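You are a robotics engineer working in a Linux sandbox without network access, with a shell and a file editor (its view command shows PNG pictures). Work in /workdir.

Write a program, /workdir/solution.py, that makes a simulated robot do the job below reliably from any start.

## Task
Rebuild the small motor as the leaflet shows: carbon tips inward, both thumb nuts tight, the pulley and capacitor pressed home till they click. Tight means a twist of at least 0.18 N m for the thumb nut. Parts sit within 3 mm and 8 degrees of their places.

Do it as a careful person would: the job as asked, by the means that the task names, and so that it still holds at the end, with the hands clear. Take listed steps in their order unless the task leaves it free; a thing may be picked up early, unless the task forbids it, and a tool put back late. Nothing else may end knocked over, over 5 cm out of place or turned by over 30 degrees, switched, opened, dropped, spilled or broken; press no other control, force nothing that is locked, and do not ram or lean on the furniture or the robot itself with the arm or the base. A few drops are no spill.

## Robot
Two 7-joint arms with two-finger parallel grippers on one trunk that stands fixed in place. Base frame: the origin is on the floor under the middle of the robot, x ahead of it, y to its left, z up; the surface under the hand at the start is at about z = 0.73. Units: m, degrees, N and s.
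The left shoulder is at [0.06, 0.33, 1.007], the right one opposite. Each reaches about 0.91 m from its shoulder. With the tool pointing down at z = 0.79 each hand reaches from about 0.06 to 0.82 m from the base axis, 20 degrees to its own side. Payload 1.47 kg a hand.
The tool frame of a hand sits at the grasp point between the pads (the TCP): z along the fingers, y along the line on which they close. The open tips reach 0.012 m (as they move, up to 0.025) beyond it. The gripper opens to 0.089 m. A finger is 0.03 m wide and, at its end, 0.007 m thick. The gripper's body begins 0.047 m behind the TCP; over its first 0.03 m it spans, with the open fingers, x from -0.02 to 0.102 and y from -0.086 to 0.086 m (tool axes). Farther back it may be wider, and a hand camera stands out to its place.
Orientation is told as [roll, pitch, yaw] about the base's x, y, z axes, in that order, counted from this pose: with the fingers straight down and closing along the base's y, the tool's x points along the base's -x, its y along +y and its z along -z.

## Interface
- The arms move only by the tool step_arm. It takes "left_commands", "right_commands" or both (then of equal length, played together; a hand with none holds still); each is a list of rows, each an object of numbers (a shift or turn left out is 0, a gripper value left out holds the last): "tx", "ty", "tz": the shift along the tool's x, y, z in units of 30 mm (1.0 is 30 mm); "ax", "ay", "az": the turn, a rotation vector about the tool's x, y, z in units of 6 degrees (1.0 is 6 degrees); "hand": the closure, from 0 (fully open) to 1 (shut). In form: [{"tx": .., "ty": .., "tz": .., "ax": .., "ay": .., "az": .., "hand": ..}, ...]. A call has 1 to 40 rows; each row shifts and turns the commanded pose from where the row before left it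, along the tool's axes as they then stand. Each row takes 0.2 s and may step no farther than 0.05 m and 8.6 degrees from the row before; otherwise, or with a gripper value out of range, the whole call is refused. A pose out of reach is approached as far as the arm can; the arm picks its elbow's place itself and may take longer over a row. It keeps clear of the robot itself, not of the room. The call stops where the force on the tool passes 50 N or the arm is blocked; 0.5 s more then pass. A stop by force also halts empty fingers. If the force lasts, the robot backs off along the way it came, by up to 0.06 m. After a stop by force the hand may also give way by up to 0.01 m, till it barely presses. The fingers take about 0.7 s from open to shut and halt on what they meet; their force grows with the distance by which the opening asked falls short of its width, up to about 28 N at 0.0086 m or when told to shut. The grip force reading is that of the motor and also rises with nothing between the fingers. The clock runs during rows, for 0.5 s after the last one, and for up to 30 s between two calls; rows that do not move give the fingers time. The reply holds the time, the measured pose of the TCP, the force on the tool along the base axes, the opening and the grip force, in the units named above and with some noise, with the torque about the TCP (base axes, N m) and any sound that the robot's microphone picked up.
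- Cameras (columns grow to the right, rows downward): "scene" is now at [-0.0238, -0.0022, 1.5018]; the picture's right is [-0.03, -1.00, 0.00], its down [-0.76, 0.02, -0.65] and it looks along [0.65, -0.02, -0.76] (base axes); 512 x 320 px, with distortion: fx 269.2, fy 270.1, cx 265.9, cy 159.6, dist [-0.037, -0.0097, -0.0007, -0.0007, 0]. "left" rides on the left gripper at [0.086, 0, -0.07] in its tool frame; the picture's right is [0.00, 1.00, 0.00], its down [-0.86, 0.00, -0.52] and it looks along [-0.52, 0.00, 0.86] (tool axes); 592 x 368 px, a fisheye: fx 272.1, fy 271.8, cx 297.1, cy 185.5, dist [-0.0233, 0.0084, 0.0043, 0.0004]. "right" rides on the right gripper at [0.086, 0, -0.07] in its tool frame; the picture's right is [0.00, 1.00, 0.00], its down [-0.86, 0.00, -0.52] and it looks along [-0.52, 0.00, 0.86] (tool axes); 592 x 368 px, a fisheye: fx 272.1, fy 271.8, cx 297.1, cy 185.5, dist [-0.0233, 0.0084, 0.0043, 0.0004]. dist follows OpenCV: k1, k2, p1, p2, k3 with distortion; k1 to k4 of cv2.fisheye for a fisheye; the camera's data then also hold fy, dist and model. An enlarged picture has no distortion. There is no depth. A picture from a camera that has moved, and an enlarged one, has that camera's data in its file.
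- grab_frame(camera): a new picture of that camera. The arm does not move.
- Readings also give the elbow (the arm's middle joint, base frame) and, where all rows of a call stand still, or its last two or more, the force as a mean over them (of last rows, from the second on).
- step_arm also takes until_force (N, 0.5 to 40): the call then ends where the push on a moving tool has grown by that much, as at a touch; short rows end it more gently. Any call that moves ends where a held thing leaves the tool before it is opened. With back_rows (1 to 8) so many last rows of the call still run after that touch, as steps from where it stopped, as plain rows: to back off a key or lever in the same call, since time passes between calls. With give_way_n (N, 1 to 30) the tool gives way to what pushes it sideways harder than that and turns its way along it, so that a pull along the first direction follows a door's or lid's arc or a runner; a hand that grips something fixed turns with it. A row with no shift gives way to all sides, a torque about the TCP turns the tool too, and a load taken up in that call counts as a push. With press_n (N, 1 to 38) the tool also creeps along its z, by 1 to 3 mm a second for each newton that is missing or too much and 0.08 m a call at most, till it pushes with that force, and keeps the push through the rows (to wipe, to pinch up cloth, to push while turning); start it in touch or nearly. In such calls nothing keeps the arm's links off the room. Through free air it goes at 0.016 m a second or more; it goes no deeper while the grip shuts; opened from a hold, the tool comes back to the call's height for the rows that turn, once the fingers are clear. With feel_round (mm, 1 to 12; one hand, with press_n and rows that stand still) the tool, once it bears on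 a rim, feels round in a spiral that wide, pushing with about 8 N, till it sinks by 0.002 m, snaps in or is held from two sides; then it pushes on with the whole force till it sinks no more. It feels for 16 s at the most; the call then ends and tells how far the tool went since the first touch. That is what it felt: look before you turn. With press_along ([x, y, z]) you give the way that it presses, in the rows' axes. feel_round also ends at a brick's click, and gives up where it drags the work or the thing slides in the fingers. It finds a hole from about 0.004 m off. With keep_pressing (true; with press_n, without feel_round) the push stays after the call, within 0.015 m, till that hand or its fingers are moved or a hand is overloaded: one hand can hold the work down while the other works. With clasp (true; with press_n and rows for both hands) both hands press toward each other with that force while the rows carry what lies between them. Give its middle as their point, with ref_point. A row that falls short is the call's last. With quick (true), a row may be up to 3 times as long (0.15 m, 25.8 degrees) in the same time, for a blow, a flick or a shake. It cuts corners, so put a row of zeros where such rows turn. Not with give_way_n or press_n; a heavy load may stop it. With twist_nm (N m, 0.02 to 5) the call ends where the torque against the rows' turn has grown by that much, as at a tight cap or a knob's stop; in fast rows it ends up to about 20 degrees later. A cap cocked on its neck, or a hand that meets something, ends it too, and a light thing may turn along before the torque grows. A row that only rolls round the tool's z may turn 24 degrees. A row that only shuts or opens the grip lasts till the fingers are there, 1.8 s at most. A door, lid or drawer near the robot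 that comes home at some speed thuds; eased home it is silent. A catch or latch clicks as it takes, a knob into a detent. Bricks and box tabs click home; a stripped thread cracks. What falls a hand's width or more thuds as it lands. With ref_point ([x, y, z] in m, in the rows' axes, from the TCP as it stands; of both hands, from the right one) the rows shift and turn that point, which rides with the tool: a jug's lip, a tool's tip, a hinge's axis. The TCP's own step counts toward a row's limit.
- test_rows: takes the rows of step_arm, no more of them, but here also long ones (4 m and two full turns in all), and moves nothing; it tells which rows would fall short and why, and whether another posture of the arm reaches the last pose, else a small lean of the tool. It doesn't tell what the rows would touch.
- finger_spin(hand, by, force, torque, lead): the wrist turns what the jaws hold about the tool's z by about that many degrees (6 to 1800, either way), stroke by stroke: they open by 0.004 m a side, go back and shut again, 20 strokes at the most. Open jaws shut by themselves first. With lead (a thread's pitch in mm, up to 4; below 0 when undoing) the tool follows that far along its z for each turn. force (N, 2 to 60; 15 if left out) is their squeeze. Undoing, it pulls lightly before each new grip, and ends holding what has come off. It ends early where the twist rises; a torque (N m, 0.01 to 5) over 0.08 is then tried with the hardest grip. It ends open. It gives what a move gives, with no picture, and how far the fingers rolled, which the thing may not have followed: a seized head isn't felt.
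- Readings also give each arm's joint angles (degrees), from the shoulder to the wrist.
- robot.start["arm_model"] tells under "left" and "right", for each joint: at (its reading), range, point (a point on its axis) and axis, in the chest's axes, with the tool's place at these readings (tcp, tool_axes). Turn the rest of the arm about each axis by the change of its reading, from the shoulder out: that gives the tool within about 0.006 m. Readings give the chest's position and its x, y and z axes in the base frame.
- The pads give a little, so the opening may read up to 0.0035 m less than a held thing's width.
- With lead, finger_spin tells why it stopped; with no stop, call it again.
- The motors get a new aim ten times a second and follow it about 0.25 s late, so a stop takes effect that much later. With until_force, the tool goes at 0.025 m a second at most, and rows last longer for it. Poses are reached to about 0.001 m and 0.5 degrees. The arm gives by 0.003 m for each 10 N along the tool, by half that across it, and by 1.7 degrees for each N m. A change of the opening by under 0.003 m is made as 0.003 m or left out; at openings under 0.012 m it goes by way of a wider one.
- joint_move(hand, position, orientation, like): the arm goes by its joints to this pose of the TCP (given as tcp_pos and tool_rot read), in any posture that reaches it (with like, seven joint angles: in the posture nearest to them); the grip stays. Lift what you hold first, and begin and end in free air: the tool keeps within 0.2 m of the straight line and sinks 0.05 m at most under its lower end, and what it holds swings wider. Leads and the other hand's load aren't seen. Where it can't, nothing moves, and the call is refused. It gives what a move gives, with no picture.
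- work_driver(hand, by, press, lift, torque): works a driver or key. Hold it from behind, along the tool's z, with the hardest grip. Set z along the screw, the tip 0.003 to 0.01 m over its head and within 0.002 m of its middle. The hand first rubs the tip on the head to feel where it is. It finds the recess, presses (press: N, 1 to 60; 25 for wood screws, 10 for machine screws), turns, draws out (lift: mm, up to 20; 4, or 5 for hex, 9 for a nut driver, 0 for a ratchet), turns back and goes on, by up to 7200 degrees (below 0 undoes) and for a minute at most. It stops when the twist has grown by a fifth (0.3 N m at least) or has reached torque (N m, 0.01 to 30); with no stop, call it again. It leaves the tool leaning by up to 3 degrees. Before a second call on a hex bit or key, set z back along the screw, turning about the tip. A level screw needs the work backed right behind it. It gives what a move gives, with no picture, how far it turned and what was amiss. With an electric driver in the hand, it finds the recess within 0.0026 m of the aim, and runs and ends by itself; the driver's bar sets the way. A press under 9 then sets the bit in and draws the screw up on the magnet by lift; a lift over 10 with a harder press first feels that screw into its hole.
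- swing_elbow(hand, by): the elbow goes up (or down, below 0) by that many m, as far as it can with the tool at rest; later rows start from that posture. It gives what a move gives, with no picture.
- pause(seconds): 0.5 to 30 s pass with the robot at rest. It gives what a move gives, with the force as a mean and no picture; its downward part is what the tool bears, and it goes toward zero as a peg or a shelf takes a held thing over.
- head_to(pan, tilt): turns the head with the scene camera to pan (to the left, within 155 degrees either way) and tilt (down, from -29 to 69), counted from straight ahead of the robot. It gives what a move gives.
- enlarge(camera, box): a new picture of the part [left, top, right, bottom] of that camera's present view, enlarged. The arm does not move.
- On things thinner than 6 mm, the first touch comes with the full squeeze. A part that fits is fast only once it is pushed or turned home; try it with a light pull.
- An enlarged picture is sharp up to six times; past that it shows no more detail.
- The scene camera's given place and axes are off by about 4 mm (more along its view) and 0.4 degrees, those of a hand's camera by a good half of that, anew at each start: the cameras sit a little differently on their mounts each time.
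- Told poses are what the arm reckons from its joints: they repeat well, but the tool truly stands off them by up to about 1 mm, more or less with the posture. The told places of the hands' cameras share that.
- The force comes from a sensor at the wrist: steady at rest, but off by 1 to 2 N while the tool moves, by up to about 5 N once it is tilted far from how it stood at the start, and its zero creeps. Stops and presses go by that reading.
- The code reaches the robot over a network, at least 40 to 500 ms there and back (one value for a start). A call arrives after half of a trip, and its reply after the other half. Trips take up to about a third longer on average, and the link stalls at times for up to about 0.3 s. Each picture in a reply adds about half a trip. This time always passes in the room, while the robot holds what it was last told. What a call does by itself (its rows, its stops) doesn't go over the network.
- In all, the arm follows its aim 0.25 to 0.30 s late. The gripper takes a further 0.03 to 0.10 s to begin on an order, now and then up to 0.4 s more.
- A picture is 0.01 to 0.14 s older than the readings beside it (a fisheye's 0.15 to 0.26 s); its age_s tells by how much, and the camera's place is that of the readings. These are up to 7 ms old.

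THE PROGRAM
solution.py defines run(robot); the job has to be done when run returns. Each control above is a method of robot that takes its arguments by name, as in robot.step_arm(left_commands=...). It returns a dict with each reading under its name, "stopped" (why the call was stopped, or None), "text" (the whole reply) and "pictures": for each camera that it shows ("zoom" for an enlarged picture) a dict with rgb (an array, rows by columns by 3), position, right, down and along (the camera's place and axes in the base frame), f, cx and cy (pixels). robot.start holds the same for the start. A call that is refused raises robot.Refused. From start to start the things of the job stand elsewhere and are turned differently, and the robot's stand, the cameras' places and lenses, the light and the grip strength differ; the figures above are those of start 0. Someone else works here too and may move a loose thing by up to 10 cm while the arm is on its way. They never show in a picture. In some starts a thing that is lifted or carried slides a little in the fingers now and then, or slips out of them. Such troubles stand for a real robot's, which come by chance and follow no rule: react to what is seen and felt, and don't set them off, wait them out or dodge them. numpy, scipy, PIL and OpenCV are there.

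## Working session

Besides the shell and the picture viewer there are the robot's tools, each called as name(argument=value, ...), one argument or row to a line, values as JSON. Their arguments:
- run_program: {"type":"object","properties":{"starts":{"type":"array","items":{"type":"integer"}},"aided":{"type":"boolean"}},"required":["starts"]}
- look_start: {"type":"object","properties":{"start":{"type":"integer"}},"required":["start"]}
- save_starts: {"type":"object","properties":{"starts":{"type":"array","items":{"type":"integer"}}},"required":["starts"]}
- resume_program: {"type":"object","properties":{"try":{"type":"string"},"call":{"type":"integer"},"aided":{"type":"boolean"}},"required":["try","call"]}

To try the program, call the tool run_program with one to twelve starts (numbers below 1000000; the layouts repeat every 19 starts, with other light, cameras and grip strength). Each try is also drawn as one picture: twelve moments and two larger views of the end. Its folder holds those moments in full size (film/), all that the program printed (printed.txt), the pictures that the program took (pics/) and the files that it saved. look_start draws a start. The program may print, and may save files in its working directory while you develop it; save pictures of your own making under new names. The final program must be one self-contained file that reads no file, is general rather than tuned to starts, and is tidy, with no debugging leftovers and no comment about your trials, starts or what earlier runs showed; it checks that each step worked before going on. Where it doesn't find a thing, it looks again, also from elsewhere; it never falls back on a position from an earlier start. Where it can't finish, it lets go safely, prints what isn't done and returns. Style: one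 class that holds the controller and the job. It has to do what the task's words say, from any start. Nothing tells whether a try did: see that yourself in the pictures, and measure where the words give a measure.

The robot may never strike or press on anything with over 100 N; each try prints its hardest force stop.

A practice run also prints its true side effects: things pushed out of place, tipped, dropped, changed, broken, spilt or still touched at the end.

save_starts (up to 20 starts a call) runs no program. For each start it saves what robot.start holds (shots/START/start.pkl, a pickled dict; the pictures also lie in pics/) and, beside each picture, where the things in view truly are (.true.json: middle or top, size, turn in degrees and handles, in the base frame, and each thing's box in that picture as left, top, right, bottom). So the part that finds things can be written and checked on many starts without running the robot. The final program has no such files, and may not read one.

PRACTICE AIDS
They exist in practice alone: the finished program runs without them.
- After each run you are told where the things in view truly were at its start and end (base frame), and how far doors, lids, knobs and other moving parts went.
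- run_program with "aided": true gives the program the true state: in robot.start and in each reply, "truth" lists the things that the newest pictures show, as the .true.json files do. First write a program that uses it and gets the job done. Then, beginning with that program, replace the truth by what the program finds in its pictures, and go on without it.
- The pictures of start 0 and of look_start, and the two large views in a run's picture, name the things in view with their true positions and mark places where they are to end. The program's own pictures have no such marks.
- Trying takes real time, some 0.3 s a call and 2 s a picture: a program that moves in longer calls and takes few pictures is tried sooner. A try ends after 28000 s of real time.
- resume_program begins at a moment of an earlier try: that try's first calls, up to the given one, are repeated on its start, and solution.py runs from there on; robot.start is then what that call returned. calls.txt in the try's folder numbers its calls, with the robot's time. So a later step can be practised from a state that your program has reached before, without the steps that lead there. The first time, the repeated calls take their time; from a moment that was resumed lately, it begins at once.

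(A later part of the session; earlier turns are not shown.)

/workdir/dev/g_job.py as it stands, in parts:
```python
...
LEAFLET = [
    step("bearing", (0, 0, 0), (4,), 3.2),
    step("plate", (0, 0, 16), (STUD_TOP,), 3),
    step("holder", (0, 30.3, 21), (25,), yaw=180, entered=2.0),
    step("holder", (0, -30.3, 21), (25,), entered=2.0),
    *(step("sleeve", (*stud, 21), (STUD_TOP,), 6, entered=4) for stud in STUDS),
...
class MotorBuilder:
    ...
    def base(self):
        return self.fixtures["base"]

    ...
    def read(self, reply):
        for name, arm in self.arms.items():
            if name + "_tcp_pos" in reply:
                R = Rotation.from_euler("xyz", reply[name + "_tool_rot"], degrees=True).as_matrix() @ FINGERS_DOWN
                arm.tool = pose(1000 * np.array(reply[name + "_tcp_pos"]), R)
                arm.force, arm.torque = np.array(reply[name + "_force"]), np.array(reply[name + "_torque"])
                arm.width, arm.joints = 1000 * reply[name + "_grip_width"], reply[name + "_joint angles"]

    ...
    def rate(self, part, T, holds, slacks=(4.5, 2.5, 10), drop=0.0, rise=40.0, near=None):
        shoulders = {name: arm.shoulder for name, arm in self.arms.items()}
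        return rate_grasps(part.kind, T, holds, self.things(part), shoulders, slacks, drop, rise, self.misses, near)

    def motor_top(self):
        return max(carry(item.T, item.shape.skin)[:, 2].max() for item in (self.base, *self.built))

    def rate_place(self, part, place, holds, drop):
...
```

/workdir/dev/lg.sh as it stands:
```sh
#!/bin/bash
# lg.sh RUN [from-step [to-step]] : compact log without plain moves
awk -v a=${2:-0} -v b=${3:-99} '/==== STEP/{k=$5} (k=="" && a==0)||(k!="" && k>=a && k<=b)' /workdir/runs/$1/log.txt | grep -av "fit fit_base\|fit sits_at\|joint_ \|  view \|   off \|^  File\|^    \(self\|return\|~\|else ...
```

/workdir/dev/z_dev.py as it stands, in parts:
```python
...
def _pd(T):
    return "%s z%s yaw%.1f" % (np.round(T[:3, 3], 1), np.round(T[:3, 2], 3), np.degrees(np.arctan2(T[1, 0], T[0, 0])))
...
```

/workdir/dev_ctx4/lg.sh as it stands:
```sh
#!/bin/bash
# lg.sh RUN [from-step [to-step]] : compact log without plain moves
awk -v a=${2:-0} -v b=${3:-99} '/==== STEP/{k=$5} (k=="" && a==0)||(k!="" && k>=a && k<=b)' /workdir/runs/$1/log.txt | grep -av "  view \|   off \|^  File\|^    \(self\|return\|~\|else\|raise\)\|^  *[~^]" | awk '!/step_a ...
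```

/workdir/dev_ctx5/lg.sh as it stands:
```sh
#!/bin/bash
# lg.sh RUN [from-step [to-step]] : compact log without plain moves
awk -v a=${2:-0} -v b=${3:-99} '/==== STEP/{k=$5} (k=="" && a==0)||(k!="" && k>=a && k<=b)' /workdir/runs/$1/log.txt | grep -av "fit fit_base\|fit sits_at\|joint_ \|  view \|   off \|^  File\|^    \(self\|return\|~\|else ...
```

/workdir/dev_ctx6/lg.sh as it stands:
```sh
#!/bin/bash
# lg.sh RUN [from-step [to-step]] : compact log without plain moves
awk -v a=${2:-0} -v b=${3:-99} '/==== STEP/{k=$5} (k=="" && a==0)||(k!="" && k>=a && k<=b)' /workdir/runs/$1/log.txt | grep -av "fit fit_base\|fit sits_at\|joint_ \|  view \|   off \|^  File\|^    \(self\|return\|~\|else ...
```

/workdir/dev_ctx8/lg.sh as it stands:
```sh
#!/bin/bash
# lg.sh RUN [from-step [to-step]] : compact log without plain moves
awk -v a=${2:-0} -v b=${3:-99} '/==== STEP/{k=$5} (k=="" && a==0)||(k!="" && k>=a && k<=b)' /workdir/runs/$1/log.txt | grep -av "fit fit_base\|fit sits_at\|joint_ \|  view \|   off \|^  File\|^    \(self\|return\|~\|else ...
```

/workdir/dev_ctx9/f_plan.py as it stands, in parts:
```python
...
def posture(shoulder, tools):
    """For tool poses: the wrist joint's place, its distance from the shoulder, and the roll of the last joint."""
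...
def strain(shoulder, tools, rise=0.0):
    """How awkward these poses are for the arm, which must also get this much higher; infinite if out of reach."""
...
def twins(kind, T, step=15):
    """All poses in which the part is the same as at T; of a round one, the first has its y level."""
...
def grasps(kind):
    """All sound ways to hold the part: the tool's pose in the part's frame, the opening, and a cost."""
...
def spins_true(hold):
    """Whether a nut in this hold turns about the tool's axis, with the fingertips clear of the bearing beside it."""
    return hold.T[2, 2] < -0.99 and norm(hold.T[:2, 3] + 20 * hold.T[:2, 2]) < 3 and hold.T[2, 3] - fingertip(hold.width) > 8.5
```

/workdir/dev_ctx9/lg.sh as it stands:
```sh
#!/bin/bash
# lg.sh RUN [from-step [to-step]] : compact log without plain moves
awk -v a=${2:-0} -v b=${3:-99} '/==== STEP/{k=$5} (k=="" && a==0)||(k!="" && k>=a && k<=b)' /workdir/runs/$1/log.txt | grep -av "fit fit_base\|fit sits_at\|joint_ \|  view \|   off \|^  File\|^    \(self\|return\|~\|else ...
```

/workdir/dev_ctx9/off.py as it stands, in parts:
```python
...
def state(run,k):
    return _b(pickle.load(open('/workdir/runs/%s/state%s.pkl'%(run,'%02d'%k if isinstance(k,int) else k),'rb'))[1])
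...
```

run_program(
  starts=[80,81,82,86],
  aided=true,
)

```text
start 80: the program ran to its end; ended at 1477 s after 483 calls; force stops 0; side effects: none; picture: runs/025_start80/film.png
truly, at the start (base frame, m): ball bearing middle [0.42, 0.143, 0.743], turned -95.0 degrees; ball bearing middle [0.518, -0.209, 0.743], turned 121.0 degrees; brush plate middle [0.49, 0.27, 0.751], turned -90.0 degrees; brush holder middle [0.55, 0.127, 0.747], turned 32.0 degrees; brush holder middle [0.379, 0.062, 0.738], turned -175.0 degrees; spacer sleeve middle [0.476, 0.082, 0.754], turned -17.0 degrees; spacer sleeve middle [0.568, 0.315, 0.754], turned -32.0 degrees; spacer sleeve middle [0.554, -0.256, 0.754], turned 69.0 degrees; spacer sleeve middle [0.386, -0.186, 0.745], turned -161.0 degrees; small stator middle [0.655, 0.322, 0.762], turned -137.0 degrees; wound rotor middle [0.684, -0.284, 0.809], turned -30.0 degrees; cooling fan middle [0.639, -0.382, 0.748], turned -91.0 degrees; bearing bracket middle [0.56, -0.345, 0.753], turned -91.0 degrees; washer middle [0.504, -0.279, 0.748], turned -91.0 degrees; washer middle [0.503, -0.329, 0.748], turned -91.0 degrees; thumb nut middle [0.436, -0.243, 0.747], turned -142.0 degrees
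truly, at the end (base frame, m): ball bearing middle [0.555, -0.05, 0.748], turned -156.0 degrees; ball bearing middle [0.555, -0.05, 0.861], turned 129.0 degrees; brush plate middle [0.555, -0.051, 0.764], turned -91.0 degrees; brush holder middle [0.528, -0.05, 0.773], turned 90.0 degrees; brush holder middle [0.581, -0.051, 0.773], turned -91.0 degrees; spacer sleeve middle [0.555, -0.01, 0.78], turned -122.0 degrees; spacer sleeve middle [0.555, -0.01, 0.834], turned -106.0 degrees; spacer sleeve middle [0.555, -0.091, 0.78], turned 103.0 degrees; spacer sleeve middle [0.554, -0.091, 0.834], turned -108.0 degrees; small stator middle [0.555, -0.05, 0.807], turned 90.0 degrees; wound rotor middle [0.555, -0.05, 0.815], turned -1.0 degrees; cooling fan middle [0.555, -0.05, 0.839], turned -15.0 degrees; bearing bracket middle [0.555, -0.05, 0.855], turned 90.0 degrees; washer middle [0.555, -0.09, 0.858], turned 65.0 degrees; washer middle [0.555, -0.01, 0.858], turned 67.0 degrees; thumb nut middle [0.555, -0.09, 0.867], turned -149.0 degrees
[50] joint_move was refused: it found no way there; nothing moved
[51] joint_move was refused: it found no way there; nothing moved
[54] joint_move was refused: it found no way there; nothing moved
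[55] joint_move was refused: it found no way there; nothing moved
[298] the right hand was stopped: stopped in row 4 (right hand): the held thing left the tool; the commanded pose is now the measured one
built 19 t 1476.9 calls 483 cpu 238

start 81: the program ran to its end; ended at 1235 s after 446 calls; force stops 0; side effects: none; picture: runs/025_start81/film.png
truly, at the start (base frame, m): ball bearing middle [0.578, 0.243, 0.745], turned 132.0 degrees; ball bearing middle [0.638, -0.134, 0.743], turned -175.0 degrees; brush plate middle [0.628, 0.393, 0.751], turned -94.0 degrees; brush holder middle [0.546, 0.386, 0.747], turned 142.0 degrees; brush holder middle [0.659, 0.204, 0.747], turned 25.0 degrees; spacer sleeve middle [0.566, 0.313, 0.754], turned -178.0 degrees; spacer sleeve middle [0.707, 0.211, 0.754], turned -135.0 degrees; spacer sleeve middle [0.562, -0.288, 0.754], turned 156.0 degrees; spacer sleeve middle [0.601, -0.091, 0.754], turned 126.0 degrees; small stator middle [0.781, 0.446, 0.762], turned 77.0 degrees; wound rotor middle [0.836, -0.204, 0.8], turned -120.0 degrees; cooling fan middle [0.765, -0.288, 0.748], turned -94.0 degrees; bearing bracket middle [0.688, -0.248, 0.753], turned -94.0 degrees; washer middle [0.635, -0.18, 0.748], turned -94.0 degrees; washer middle [0.632, -0.23, 0.748], turned -94.0 degrees; thumb nut middle [0.698, -0.108, 0.747], turned 35.0 degrees
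truly, at the end (base frame, m): ball bearing middle [0.705, 0.05, 0.748], turned 77.0 degrees; ball bearing middle [0.705, 0.05, 0.861], turned -154.0 degrees; brush plate middle [0.706, 0.05, 0.764], turned -90.0 degrees; brush holder middle [0.732, 0.049, 0.773], turned -90.0 degrees; brush holder middle [0.679, 0.05, 0.773], turned 90.0 degrees; spacer sleeve middle [0.705, 0.09, 0.834], turned -172.0 degrees; spacer sleeve middle [0.705, 0.01, 0.834], turned -139.0 degrees; spacer sleeve middle [0.705, 0.01, 0.78], turned -130.0 degrees; spacer sleeve middle [0.705, 0.09, 0.78], turned 114.0 degrees; small stator middle [0.705, 0.05, 0.807], turned -90.0 degrees; wound rotor middle [0.705, 0.05, 0.815], turned -106.0 degrees; cooling fan middle [0.705, 0.051, 0.839], turned -46.0 degrees; bearing bracket middle [0.705, 0.05, 0.855], turned -90.0 degrees; washer middle [0.705, 0.09, 0.858], turned -73.0 degrees; washer middle [0.705, 0.01, 0.858], turned -142.0 degrees; thumb nut middle [0.697, -0.107, 0.747], turned 35.0 degrees
[367] no way shows to take the nut
[375] no way shows to take the nut
[383] no way shows to take the nut
[391] no way shows to take the nut
[399] no way shows to take the nut
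[411] no way shows to take the nut
[419] no way shows to take the nut
[428] no way shows to take the nut
[436] no way shows to take the nut
[445] no way shows to take the nut
Not done, because no way shows to take the nut. Still to fit: nut, capacitor, pulley.
built 16 t 1234.5 calls 446 cpu 262

start 82: the program ran to its end; ended at 1371 s after 470 calls; force stops 0; side effects: none; picture: runs/025_start82/film.png
truly, at the start (base frame, m): ball bearing middle [0.386, 0.26, 0.734], turned 41.0 degrees; ball bearing middle [0.473, -0.155, 0.743], turned 84.0 degrees; brush plate middle [0.49, 0.37, 0.751], turned -90.0 degrees; brush holder middle [0.508, 0.231, 0.747], turned 6.0 degrees; brush holder middle [0.465, 0.258, 0.747], turned 93.0 degrees; spacer sleeve middle [0.399, 0.162, 0.745], turned 99.0 degrees; spacer sleeve middle [0.573, 0.297, 0.754], turned -104.0 degrees; spacer sleeve middle [0.51, -0.132, 0.754], turned -94.0 degrees; spacer sleeve middle [0.475, -0.062, 0.745], turned 52.0 degrees; small stator middle [0.658, 0.417, 0.762], turned -71.0 degrees; wound rotor middle [0.696, -0.235, 0.8], turned -19.0 degrees; cooling fan middle [0.63, -0.297, 0.748], turned -90.0 degrees; bearing bracket middle [0.549, -0.262, 0.753], turned -90.0 degrees; washer middle [0.492, -0.197, 0.748], turned -90.0 degrees; washer middle [0.492, -0.247, 0.748], turned -90.0 degrees; thumb nut middle [0.412, -0.154, 0.747], turned -26.0 degrees
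truly, at the end (base frame, m): ball bearing middle [0.555, 0.05, 0.861], turned 35.0 degrees; ball bearing middle [0.555, 0.05, 0.748], turned 137.0 degrees; brush plate middle [0.554, 0.05, 0.764], turned -90.0 degrees; brush holder middle [0.582, 0.05, 0.773], turned -90.0 degrees; brush holder middle [0.527, 0.05, 0.773], turned 90.0 degrees; spacer sleeve middle [0.555, 0.009, 0.834], turned 23.0 degrees; spacer sleeve middle [0.555, 0.09, 0.834], turned -179.0 degrees; spacer sleeve middle [0.555, 0.009, 0.78], turned -57.0 degrees; spacer sleeve middle [0.554, 0.09, 0.78], turned 68.0 degrees; small stator middle [0.554, 0.05, 0.807], turned -90.0 degrees; wound rotor middle [0.554, 0.05, 0.815], turned -4.0 degrees; cooling fan middle [0.554, 0.05, 0.839], turned -31.0 degrees; bearing bracket middle [0.555, 0.05, 0.855], turned -91.0 degrees; washer middle [0.555, 0.09, 0.858], turned -90.0 degrees; washer middle [0.555, 0.01, 0.858], turned 44.0 degrees; thumb nut middle [0.555, 0.09, 0.867], turned -57.0 degrees
[45] joint_move was refused: it found no way there; nothing moved
[46] joint_move was refused: it found no way there; nothing moved
[49] joint_move was refused: it found no way there; nothing moved
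[50] joint_move was refused: it found no way there; nothing moved
[311] no way shows to take the washer
[318] the washer is not where it was
[355] the left hand was stopped: stopped in row 4 (left hand): the held thing left the tool; the commanded pose is now the measured one
built 19 t 1370.5 calls 470 cpu 179

start 86: the program ran to its end; ended at 1395 s after 466 calls; force stops 0; side effects: none; picture: runs/025_start86/film.png
truly, at the start (base frame, m): ball bearing middle [0.407, 0.254, 0.734], turned 28.0 degrees; ball bearing middle [0.423, -0.034, 0.743], turned 147.0 degrees; brush plate middle [0.485, 0.496, 0.751], turned -90.0 degrees; brush holder middle [0.387, 0.45, 0.742], turned -123.0 degrees; brush holder middle [0.41, 0.403, 0.747], turned 162.0 degrees; spacer sleeve middle [0.552, 0.537, 0.754], turned -165.0 degrees; spacer sleeve middle [0.53, 0.415, 0.754], turned 2.0 degrees; spacer sleeve middle [0.513, -0.025, 0.754], turned 83.0 degrees; spacer sleeve middle [0.412, 0.036, 0.745], turned 26.0 degrees; small stator middle [0.664, 0.535, 0.762], turned -10.0 degrees; wound rotor middle [0.657, -0.073, 0.809], turned -90.0 degrees; cooling fan middle [0.614, -0.211, 0.748], turned -93.0 degrees; bearing bracket middle [0.537, -0.171, 0.753], turned -93.0 degrees; washer middle [0.483, -0.103, 0.748], turned -93.0 degrees; washer middle [0.48, -0.153, 0.748], turned -93.0 degrees; thumb nut middle [0.437, -0.1, 0.747], turned -93.0 degrees
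truly, at the end (base frame, m): ball bearing middle [0.555, 0.15, 0.861], turned 30.0 degrees; ball bearing middle [0.555, 0.15, 0.748], turned -123.0 degrees; brush plate middle [0.555, 0.15, 0.764], turned -90.0 degrees; brush holder middle [0.529, 0.15, 0.773], turned 90.0 degrees; brush holder middle [0.583, 0.15, 0.773], turned -90.0 degrees; spacer sleeve middle [0.555, 0.19, 0.78], turned -178.0 degrees; spacer sleeve middle [0.555, 0.11, 0.834], turned -23.0 degrees; spacer sleeve middle [0.555, 0.19, 0.834], turned 99.0 degrees; spacer sleeve middle [0.555, 0.11, 0.78], turned -17.0 degrees; small stator middle [0.555, 0.15, 0.807], turned -90.0 degrees; wound rotor middle [0.555, 0.15, 0.815], turned -75.0 degrees; cooling fan middle [0.555, 0.15, 0.839], turned -45.0 degrees; bearing bracket middle [0.555, 0.15, 0.855], turned 90.0 degrees; washer middle [0.554, 0.11, 0.858], turned -111.0 degrees; washer middle [0.555, 0.19, 0.858], turned -92.0 degrees; thumb nut middle [0.555, 0.19, 0.867], turned -125.0 degrees
[218] the left hand was stopped: stopped in row 20 (left hand): the held thing left the tool; the commanded pose is now the measured one
[290] the right hand was stopped: stopped in row 7 (right hand): the held thing left the tool; the commanded pose is now the measured one
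built 19 t 1394.5 calls 466 cpu 242
```

```bash
cd /workdir && ls runs | tail -5 && W=230 dev/lg.sh 025_start81 15 16 | head -70
```

```text
024_start85
025_start80
025_start81
025_start82
025_start86
[325 741] ==== STEP 15 nut call 325 
[328 751] note nut sc1.00 [613.3 -270.6 747.2] z[0. 0. 1.] ERR[-83.7 -163.6 0.2] tilt 0.0/0
[328 751] spots [567. 47. 730.] [727. 332. 739.] [622. -438. 730.]
[330 760] note nut sc1.06 [613.7 -269.8 747.2] z[0. -0. 1.] ERR[-83.3 -162.8 0.2] tilt 0.0/0
[330 760] plan nut 9.2 right w 25.6 [5. 0. 30.] yaw-180 lean15 roll-0 c0.1 l0.0 | yaw-150 lean15 roll0 c8.7 l0.0 STAGE
[332 764] step_a r 9 {'until_force': 6} [608.7 -269.9 768.7] F [-0.9 -0.3 0.2]  w34.7 
[335 774] step_a r 16 {'until_force': 4} [561.8 44.7 760.2] F [-0.8 -0.4 0.3]  w25.7 stopped in row 16 (right hand): FORCE
[340 786] note nut sc1.21 [564.7 44.8 737.8] z[-0. 0. 1.] ERR[-132.3 151.8 -9.2] tilt 0.0/0
[342 793] note nut sc1.13 [565. 44.6 737.8] z[0. 0. 1.] ERR[-132. 151.6 -9.2] tilt 0.0/0
[342 793] plan nut 3.6 left w 25.6 [0. 0. 34.] yaw-209 lean0 roll0 c0.0 l0.0 | yaw-225 lean-0 roll0 c1.8 l0.0 
[344 797] step_a l 9 {'until_force': 6} [566. 45.3 764.2] F [0.1 0.6 -0.1]  w34.7 
[348 801] held sup0.89 sc1.16
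[348 801] sight nut [0. 0.6 0.1] [-0.1 0.2 -0. ] ERR[-10. 214.3 154.6] tilt 0.4/0
[350 805] step_a l 4 {'until_force': 8} [706.2 88.4 909.2] F [0.4 0.4 -0.3]  w25.7 
[353 810] step_a l 12 {'until_force': 6} [706.1 89. 899.4] F [-1.1 0.9 -0.3]  w25.7 stopped in row 10 (left hand): FORCE
[353 810] SHORT 6.1 gate 9.6 end -2.0 dF [-1.2 0.5 0. ]
[354 871] finger l 0 {'by': 1800, 'force': 15, 'torque': 0.3, 'lead': 1.0} [705.9 89.2 898. ] F [0.3 0.5 0.3]  w38.6 fingers rolled: 1040.0 strokes: 7 1040.0
[357 933] finger l 0 {'by': 1800, 'force': 15, 'torque': 0.3, 'lead': 1.0} [705.1 89.1 892.7] F [0.2 0.5 -0.3]  w37.8 fingers rolled: 900.0 strokes: 6 900.0
[360 978] finger l 0 {'by': 1800, 'force': 15, 'torque': 0.3, 'lead': 1.0} [705.5 89.1 894.3] F [0.2 0.4 0. ]  w37.8 fingers rolled: 254.0 strokes: 5 stopped: the twist at the wrist rose to the torque asked for 254.0
[362 980] ==== STEP 16 nut call 362 
[365 992] note nut sc1.14 [697.4 -106.7 747.2] z[0. -0. 1.] ERR[0.4 0.3 0.2] tilt 0.0/0
[365 992] spots [567. 46. 730.] [727. 331. 739.] [622. -439. 730.]
[367 1001] note nut sc1.18 [697.4 -107.5 747.2] z[-0. -0. 1.] ERR[0.4 -0.5 0.2] tilt 0.0/0
[367 1001] !!!! SETBACK no way shows to take the nut
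[367 1001] ==== STEP 16 nut call 367 recover
[371 1006] PARTS 1s nut 1.05 [696 -107 747] up1.0;
[371 1006] ==== STEP 16 nut call 371 
[373 1014] note nut sc1.12 [697.9 -106.8 747.2] z[0. -0. 1.] ERR[0.9 0.2 0.2] tilt 0.0/0
[373 1014] spots [567. 46. 730.] [727. 331. 739.] [622. -439. 730.]
[375 1023] note nut sc1.21 [697.5 -107.9 747.2] z[-0. 0. 1.] ERR[0.5 -0.9 0.2] tilt 0.0/0
[375 1023] !!!! SETBACK no way shows to take the nut
[375 1023] ==== STEP 16 nut call 375 recover
[379 1028] PARTS 1s nut 1.07 [696 -107 747] up1.0;
[379 1028] ==== STEP 16 nut call 379 
[381 1035] note nut sc1.04 [697.6 -108.2 747.2] z[0. -0. 1.] ERR[0.6 -1.2 0.2] tilt 0.0/0
[381 1035] spots [567. 46. 730.] [727. 331. 739.] [622. -439. 730.]
[383 1044] note nut sc1.21 [697.5 -108.1 747.2] z[-0. 0. 1.] ERR[0.5 -1.1 0.2] tilt 0.0/0
[383 1044] !!!! SETBACK no way shows to take the nut
[383 1044] ==== STEP 16 nut call 383 recover
[387 1050] PARTS 1s nut 1.07 [696 -107 747] up1.0;
[387 1050] ==== STEP 16 nut call 387 
[389 1056] note nut sc1.03 [698. -108. 747.2] z[0. -0. 1.] ERR[1. -1. 0.2] tilt 0.0/0
[389 1056] spots [567. 46. 730.] [727. 331. 739.] [622. -439. 730.]
[391 1065] note nut sc1.21 [696.5 -107.5 747.2] z[-0. -0. 1.] ERR[-0.5 -0.5 0.2] tilt 0.0/0
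[391 1065] !!!! SETBACK no way shows to take the nut
[391 1065] ==== STEP 16 nut call 391 recover
[395 1070] PARTS 1s nut 1.06 [696 -107 747] up1.0;
[395 1070] ==== STEP 16 nut call 395 
[397 1077] note nut sc1.25 [697.5 -108.5 747.2] z[0. 0. 1.] ERR[0.5 -1.5 0.2] tilt 0.0/0
[397 1077] spots [567. 46. 730.] [727. 331. 739.] [622. -439. 730.]
[399 1088] note nut sc1.19 [697.5 -108.1 747.2] z[0. -0. 1.] ERR[0.5 -1.1 0.2] tilt 0.0/0
[399 1088] !!!! SETBACK no way shows to take the nut
[399 1088] ==== STEP 16 nut call 399 recover
[403 1093] PARTS 3s nut 1.04 [696 -107 747] up1.0;
[403 1093] ==== STEP 16 nut call 403 
[409 1113] note nut sc1.22 [697.1 -108.6 747.2] z[-0. -0. 1.] ERR[0.1 -1.6 0.2] tilt 0.0/0
[409 1113] spots [567. 46. 730.] [727. 331. 739.] [622. -439. 730.]
[411 1123] note nut sc1.20 [697.8 -107.9 747.2] z[-0. 0. 1.] ERR[0.8 -0.9 0.2] tilt 0.0/0
[411 1123] !!!! SETBACK no way shows to take the nut
[411 1123] ==== STEP 16 nut call 411 recover
[415 1129] PARTS 1s nut 1.06 [696 -107 747] up1.0;
[415 1129] ==== STEP 16 nut call 415 
[417 1137] note nut sc1.09 [697.9 -107. 747.2] z[0. -0. 1.] ERR[0.9 0. 0.2] tilt 0.0/0
[417 1137] spots [567. 46. 730.] [727. 331. 739.] [622. -439. 730.]
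[419 1147] note nut sc1.18 [697.9 -107.5 747.2] z[-0. -0. 1.] ERR[0.9 -0.5 0.2] tilt 0.0/0
[419 1147] !!!! SETBACK no way shows to take the nut
[419 1147] ==== STEP 16 nut call 419 recover
[424 1154] PARTS 2s nut 1.06 [696 -107 747] up1.0;
[424 1154] ==== STEP 16 nut call 424 
[426 1163] note nut sc1.11 [697.3 -107.1 747.2] z[-0. 0. 1.] ERR[0.3 -0.1 0.2] tilt 0.0/0
```

```bash
cd /workdir && W=200 dev/lg.sh 025_start82 12 15 | head -120; grep -a -B3 -A12 "joint_move was refused" runs/025_start82/log.txt | cut -c1-220 | head -60
```

```text
[283 655] ==== STEP 12 washer call 283 
[287 670] note washer sc1.21 [492.8 -196.9 747.8] z[-0. 0. 1.] ERR[0.8 0.1 -0.2] tilt 0.0/0
[290 683] note washer sc1.22 [492.2 -196.5 747.8] z[0. 0. 1.] ERR[0.2 0.5 -0.2] tilt 0.0/0
[290 683] plan washer 4.7 right w 20 [0. 0. 24.] yaw-90 lean-0 roll-0 c1.5 l0.0 | yaw-90 lean-0 roll-0 c1.4 l2.1 
[292 687] step_a r 8 {'until_force': 6} [492.2 -196.9 770.8] F [0.1 0.2 -0.4]  w28.5 
[296 692] held sup0.89 sc0.98
[296 692] sight washer [-0. -0.7 0.1] [0.2 0.4 -0. ] ERR[-0.1 0.2 -0.4] tilt 0.3/1
[298 695] step_a r 4 {'until_force': 8} [556.2 90.6 898.1] F [0.2 -0.1 -0.6]  w20.0 
[302 701] step_a r 11 {'until_force': 6} [555. 89.9 883.8] F [-0.1 0.1 -0.4]  w20.0 
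[302 701] SHORT 2.7 gate 11.6 end 2.1 dF [-0.2 0. 0.2]
[305 703] SITS False 1 ERR[-0.2 0.6 -0.1] tilt 0.0/0
[307 706] SITS False 1 ERR[-0.3 0.7 0.1] tilt 0.0/0
[309 711] locate sc0.86 sup0.78
[309 711] note washer sc0.86 [559. 88.7 860.6] z[0.05 -0.09 1. ] ERR[4. -1.3 2.6] tilt 5.7/0
[309 711] spots [467. -452. 730.] [417. 53. 730.] [577. 278. 739.]
[311 717] note washer sc1.14 [555.2 91. 857.4] z[0.04 -0.08 1. ] ERR[0.2 1. -0.6] tilt 5.3/0
[311 717] !!!! SETBACK no way shows to take the washer
[311 717] ==== STEP 12 washer call 311 recover
[316 724] PARTS 1s washer 0.99 [492 -247 748] up1.0; washer 0.69 [413 -266 744] up0.8;
[318 730] locate sc0.57 sup0.31
[318 730] !!!! SETBACK the washer is not where it was
[325 748] SITS True 1 ERR[0.4 -0.8 -0.3] tilt 0.0/0
[326 748] SITS True 1 ERR[0.5 -0.7 -0.5] tilt 0.0/0
[326 748] ==== STEP 13 washer call 326 
[330 761] note washer sc1.16 [491.9 -246.2 747.8] z[-0. -0. 1.] ERR[-0.1 0.8 -0.2] tilt 0.0/0
[332 766] note washer sc1.15 [492.2 -246.6 747.8] z[-0. -0. 1.] ERR[0.2 0.4 -0.2] tilt 0.0/0
[332 766] plan washer 4.4 right w 20 [0. 0. 24.] yaw-226 lean-0 roll-0 c1.4 l0.0 | yaw-90 lean-0 roll-0 c1.2 l2.1 
[334 771] step_a r 9 {'until_force': 6} [492.7 -246.9 769.9] F [0.2 -0.2 -0.1]  w28.9 
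[338 778] held sup0.98 sc1.15
[338 778] sight washer [1.7 -0.7 0.4] [-0.1 0.4 0. ] ERR[-0.6 0.8 -0.4] tilt 0.4/0
[340 782] step_a r 4 {'until_force': 8} [555.6 9.3 897.4] F [0. -0.2 -0.4]  w20.0 
[342 786] step_a r 11 {'until_force': 6} [555. 9.9 882.1] F [0.1 -0.7 -0.6]  w20.0 
[342 786] SHORT 2.2 gate 11.6 end 2.1 dF [-0.1 -0.5 -0.2]
[345 788] SITS True 1 ERR[-0.3 0.5 -0.9] tilt 0.1/0
[345 788] ==== STEP 14 bearing call 345 
[349 805] note bearing sc1.13 [386.7 258.4 734.4] z[0. -0. 1.] ERR[0.7 -1.6 0.4] tilt 0.0/0
[351 812] note bearing sc1.27 [386.8 259. 734.4] z[0. 0. 1.] ERR[0.8 -1. 0.4] tilt 0.0/0
[351 812] plan bearing 4.2 left w 30 [10. 0. 27.] yaw-182 lean-0 roll0 c1.4 l0.0 | yaw-195 lean-0 roll0 c1.0 l3.2 
[353 816] step_a l 9 {'until_force': 6} [377. 259.5 757. ] F [-0.3 0.1 0. ]  w38.5 
[355 818] step_a l 15 [376.8 259.7 909.2] F [0.2 0.5 -0.1]  w19.6 stopped in row 4 (left hand): the held thing left the tool; the commanded pose is now the measured one
[355 818] !!!! SETBACK the left hand was stopped: stopped in row 4 (left hand): the held thing left the tool; the commanded pose is now the measured one
[355 818] ==== STEP 14 bearing call 355 recover
[359 821] PARTS 0s bearing 1.13 [383 260 734] up1.0;
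[359 821] ==== STEP 14 bearing call 359 
[361 828] note bearing sc1.11 [384.5 258.4 734.4] z[0. 0. 1.] ERR[0.5 -1.6 0.4] tilt 0.0/0
[363 835] note bearing sc1.27 [384.5 258.8 734.4] z[0. 0. 1.] ERR[0.5 -1.2 0.4] tilt 0.0/0
[363 835] plan bearing 4.2 left w 30 [10. 0. 27.] yaw-186 lean-0 roll0 c1.5 l0.0 | yaw-195 lean-0 roll0 c1.0 l3.2 
[366 840] step_a l 9 {'until_force': 6} [374.4 260. 757.1] F [0.2 0.1 -0.3]  w38.5 
[370 845] held sup0.90 sc1.16
[370 845] sight bearing [0. 0.2 0.3] [0.1 -0.4 0. ] ERR[0.3 -0.2 -0.1] tilt 0.6/0
[375 853] step_a l 14 {'until_force': 6} [545.9 51.9 886.4] F [-0.1 0.3 0.2]  w29.6 
[375 853] SHORT 3.6 gate 29.0 end 3.2 dF [0. 0.3 0.6]
[380 859] SITS True 2 ERR[0.3 -0.8 -0.9] tilt 0.1/0
[380 859] ==== STEP 15 nut call 380 
[383 870] note nut sc1.01 [412.4 -153.4 746.8] z[-0. 0. 1.] ERR[0.4 0.6 -0.2] tilt 0.0/0
[385 876] note nut sc1.12 [411.7 -153.6 746.8] z[0. -0. 1.] ERR[-0.3 0.4 -0.2] tilt 0.0/0
[385 876] plan nut 2.1 right w 25.6 [0. 0. 34.] yaw-150 lean0 roll-0 c0.1 l0.0 | yaw-135 lean-0 roll-0 c0.3 l0.0 
[387 880] step_a r 9 {'until_force': 6} [411.1 -153.7 773.6] F [-0.2 -0.3 -0.2]  w34.8 
[391 885] held sup0.93 sc1.14
[391 885] sight nut [0.7 -1.1 0. ] [-0. 1.1 -0. ] ERR[-0.1 0.8 -0.5] tilt 1.3/0
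[393 890] step_a r 5 {'until_force': 8} [555. 89.4 907.8] F [-0.1 -0.1 -0.8]  w25.9 
[397 895] step_a r 12 {'until_force': 6} [555.5 89.8 898.8] F [0.5 -0.1 0.3]  w25.9 stopped in row 10 (right hand): FORCE
[397 895] SHORT 6.8 gate 9.6 end -2.0 dF [0.3 -0.1 1.3]
[398 958] finger r 0 {'by': 1800, 'force': 15, 'torque': 0.3, 'lead': 1.0} [555.8 90.3 895.8] F [0.1 -0.2 -0.3]  w38.9 fingers rolled: 1060.0 strokes: 7 1060.0
[402 1020] finger r 0 {'by': 1800, 'force': 15, 'torque': 0.3, 'lead': 1.0} [555.4 89.6 892. ] F [0.1 0.1 -0.2]  w38.9 fingers rolled: 910.0 strokes: 6 910.0
[405 1066] finger r 0 {'by': 1800, 'force': 15, 'torque': 0.3, 'lead': 1.0} [555.7 89.6 892.9] F [0.4 0.2 -0.5]  w39.2 fingers rolled: 255.0 strokes: 5 stopped: the twist at the wrist rose to the torq
[44 153]   step_a l 18  [521.5  50.7 907.4] F [-0.1 -0.1  0.1] M [-0.02  0.01  0.02] w29.2 [117  32 -81 141   1   0  47]
[44 153]      off [-0.6  0.1 -1. ] [ 0.1  0.  -0.1]
[45 157]   step_a l 14  [ 484.9  200.6 1003.8] F [ 0.3  0.1 -0.7] M [0.   0.02 0.  ] w29.2 [ 147    9 -133  118    7   69   -6]
[45 157] !!!! SETBACK joint_move was refused: it found no way there; nothing moved
[46 157] !!!! SETBACK joint_move was refused: it found no way there; nothing moved
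[48 161]   step_a l 16  [521.7  49.8 908.5] F [-0.1 -0.4  0.1] M [0.01 0.01 0.04] w29.2 [117  31 -82 141  -4   0  51]
[49 166]   step_a l 17  [ 330.7  580.8 1010.6] F [ 0.   0.  -0.2] M [ 0.   -0.01  0.  ] w29.2 [ 103   24 -151  130   12   72  -11]
[49 166]      off [0.7 0.8 0.6] [-0.  -0.1 -0.2]
[49 166] !!!! SETBACK joint_move was refused: it found no way there; nothing moved
[50 166] !!!! SETBACK joint_move was refused: it found no way there; nothing moved
[52 171]   step_a l 19  [521.8  50.8 907.5] F [-0.1 -0.4 -0.5] M [ 0.02 -0.05  0.04] w29.2 [120  46 -78 135  64   9  -3]
[52 171]      off [-0.3  0.2 -0.9] [-0.1  0.1 -0.2]
[53 171]   view left [216. 150. 376. 310.] register
[53 171]     fit fit_base base sup0.65 sc0.59 [555.8  49.8 742.9] z[ 0.001 -0.     1.   ] yaw-89.9 d [ 0.9 -0.7 -0.7] [ 0.1 -0.   0.3]
[53 171]     fit fit_base base sup0.65 sc0.59 [555.8  49.8 742.9] z[ 0. -0.  1.] yaw-89.9 d [-1.1 -0.7 -0.7] [ 0.1 -0.1  0.3]
[53 171]     fit fit_base base sup0.65 sc0.59 [555.8  49.8 743. ] z[ 0.001 -0.     1.   ] yaw-89.9 d [ 2.9 -0.7 -0.6] [ 0.1 -0.   0.3]
[53 171]     fit fit_base base sup0.65 sc0.59 [555.8  49.8 742.9] z[ 0.001 -0.     1.   ] yaw-89.9 d [ 0.9 -2.6 -0.7] [ 0.1 -0.   0.3]
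[53 171]     fit fit_base base sup0.64 sc0.59 [555.8  49.8 742.9] z[ 0.001 -0.     1.   ] yaw-89.9 d [ 0.9  1.3 -0.7] [ 0.1 -0.1  0.3]
[54 171]   view left [242. 204. 350. 312.] close_up
[54 171]     held sup0.99 sc1.27
[54 171]     sight bearing [0.1 0.2 0.5] [-0. -0. -0.] ERR[ 0.8  0.5 -0.4] tilt 0.3/0
[55 173]   step_a l 2  [548.5  50.4 907.9] F [-0.2 -0.3 -0.4] M [ 0.01 -0.04  0.04] w29.2 
```

```bash
cd /workdir && ls runs/025_start81 | grep state16 | head -3; cat > /tmp/t2.py <<'EOF'
exec(open('/workdir/dev/off.py').read())
b=state('025_start81',16); place=LEAFLET[16]
part=[p for p in b.loose if p.kind=='nut'][0]
holds=grasps('nut'); takes=b.rate(part,part.T,holds); leaves=b.rate_place(part,place,holds,place.drop)
print(_pd(b.base.T), _pd(b.base.T@place.local))
for h in ('left','right'):
    print(h,'takes',sum(t.cost<np.inf for t in takes if t.hand==h),'leaves',sum(t.cost<np.inf for t in leaves if t.hand==h))
    sh=b.arms[h].shoulder
    for l in leaves:
        if l.hand==h and spins_true(l.hold):
            tools=twins('nut',b.base.T@place.local)@l.hold.T
            print('  ',np.round(l.hold.T[:3,3]),l.cost,np.round(posture(sh,tools)[1].min()), np.round(strain(sh,tools,b.motor_top()+12-(b.base.T@place.local)[2,3]).min(),1))
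print(b.motor_top())
EOF
python /tmp/t2.py; grep -a "plan nut" runs/025_start81/log.txt | head
```

```text
state16.pkl
state16_367.pkl
state16_371.pkl
[705.   48.6 743.4] z[ 0.    -0.001  1.   ] yaw-90.0 [705.    8.6 858.4] z[ 0.    -0.001  1.   ] yaw-90.0
left takes 66 leaves 0
   [ 0.  0. 36.] inf 659.0 inf
   [ 0.  0. 34.] inf 658.0 inf
right takes 121 leaves 0
   [ 0.  0. 36.] inf 666.0 inf
   [ 0.  0. 34.] inf 666.0 inf
883.9046674404782
[328 751]     plan nut 9.2 right w 25.6 [ 5.  0. 30.] yaw-180 lean15 roll0 c0.1 l0.0 | yaw-150 lean15 roll0 c8.7 l0.0 STAGE
[330 760]     plan nut 9.2 right w 25.6 [ 5.  0. 30.] yaw-180 lean15 roll-0 c0.1 l0.0 | yaw-150 lean15 roll0 c8.7 l0.0 STAGE
[337 777]     plan nut 3.6 left w 25.6 [ 0.  0. 34.] yaw-210 lean-0 roll0 c0.0 l0.0 | yaw-225 lean-0 roll0 c1.8 l0.0 
[340 786]     plan nut 3.6 left w 25.6 [ 0.  0. 34.] yaw-209 lean0 roll-0 c0.0 l0.0 | yaw-225 lean-0 roll0 c1.8 l0.0 
[342 793]     plan nut 3.6 left w 25.6 [ 0.  0. 34.] yaw-209 lean0 roll0 c0.0 l0.0 | yaw-225 lean-0 roll0 c1.8 l0.0 
```

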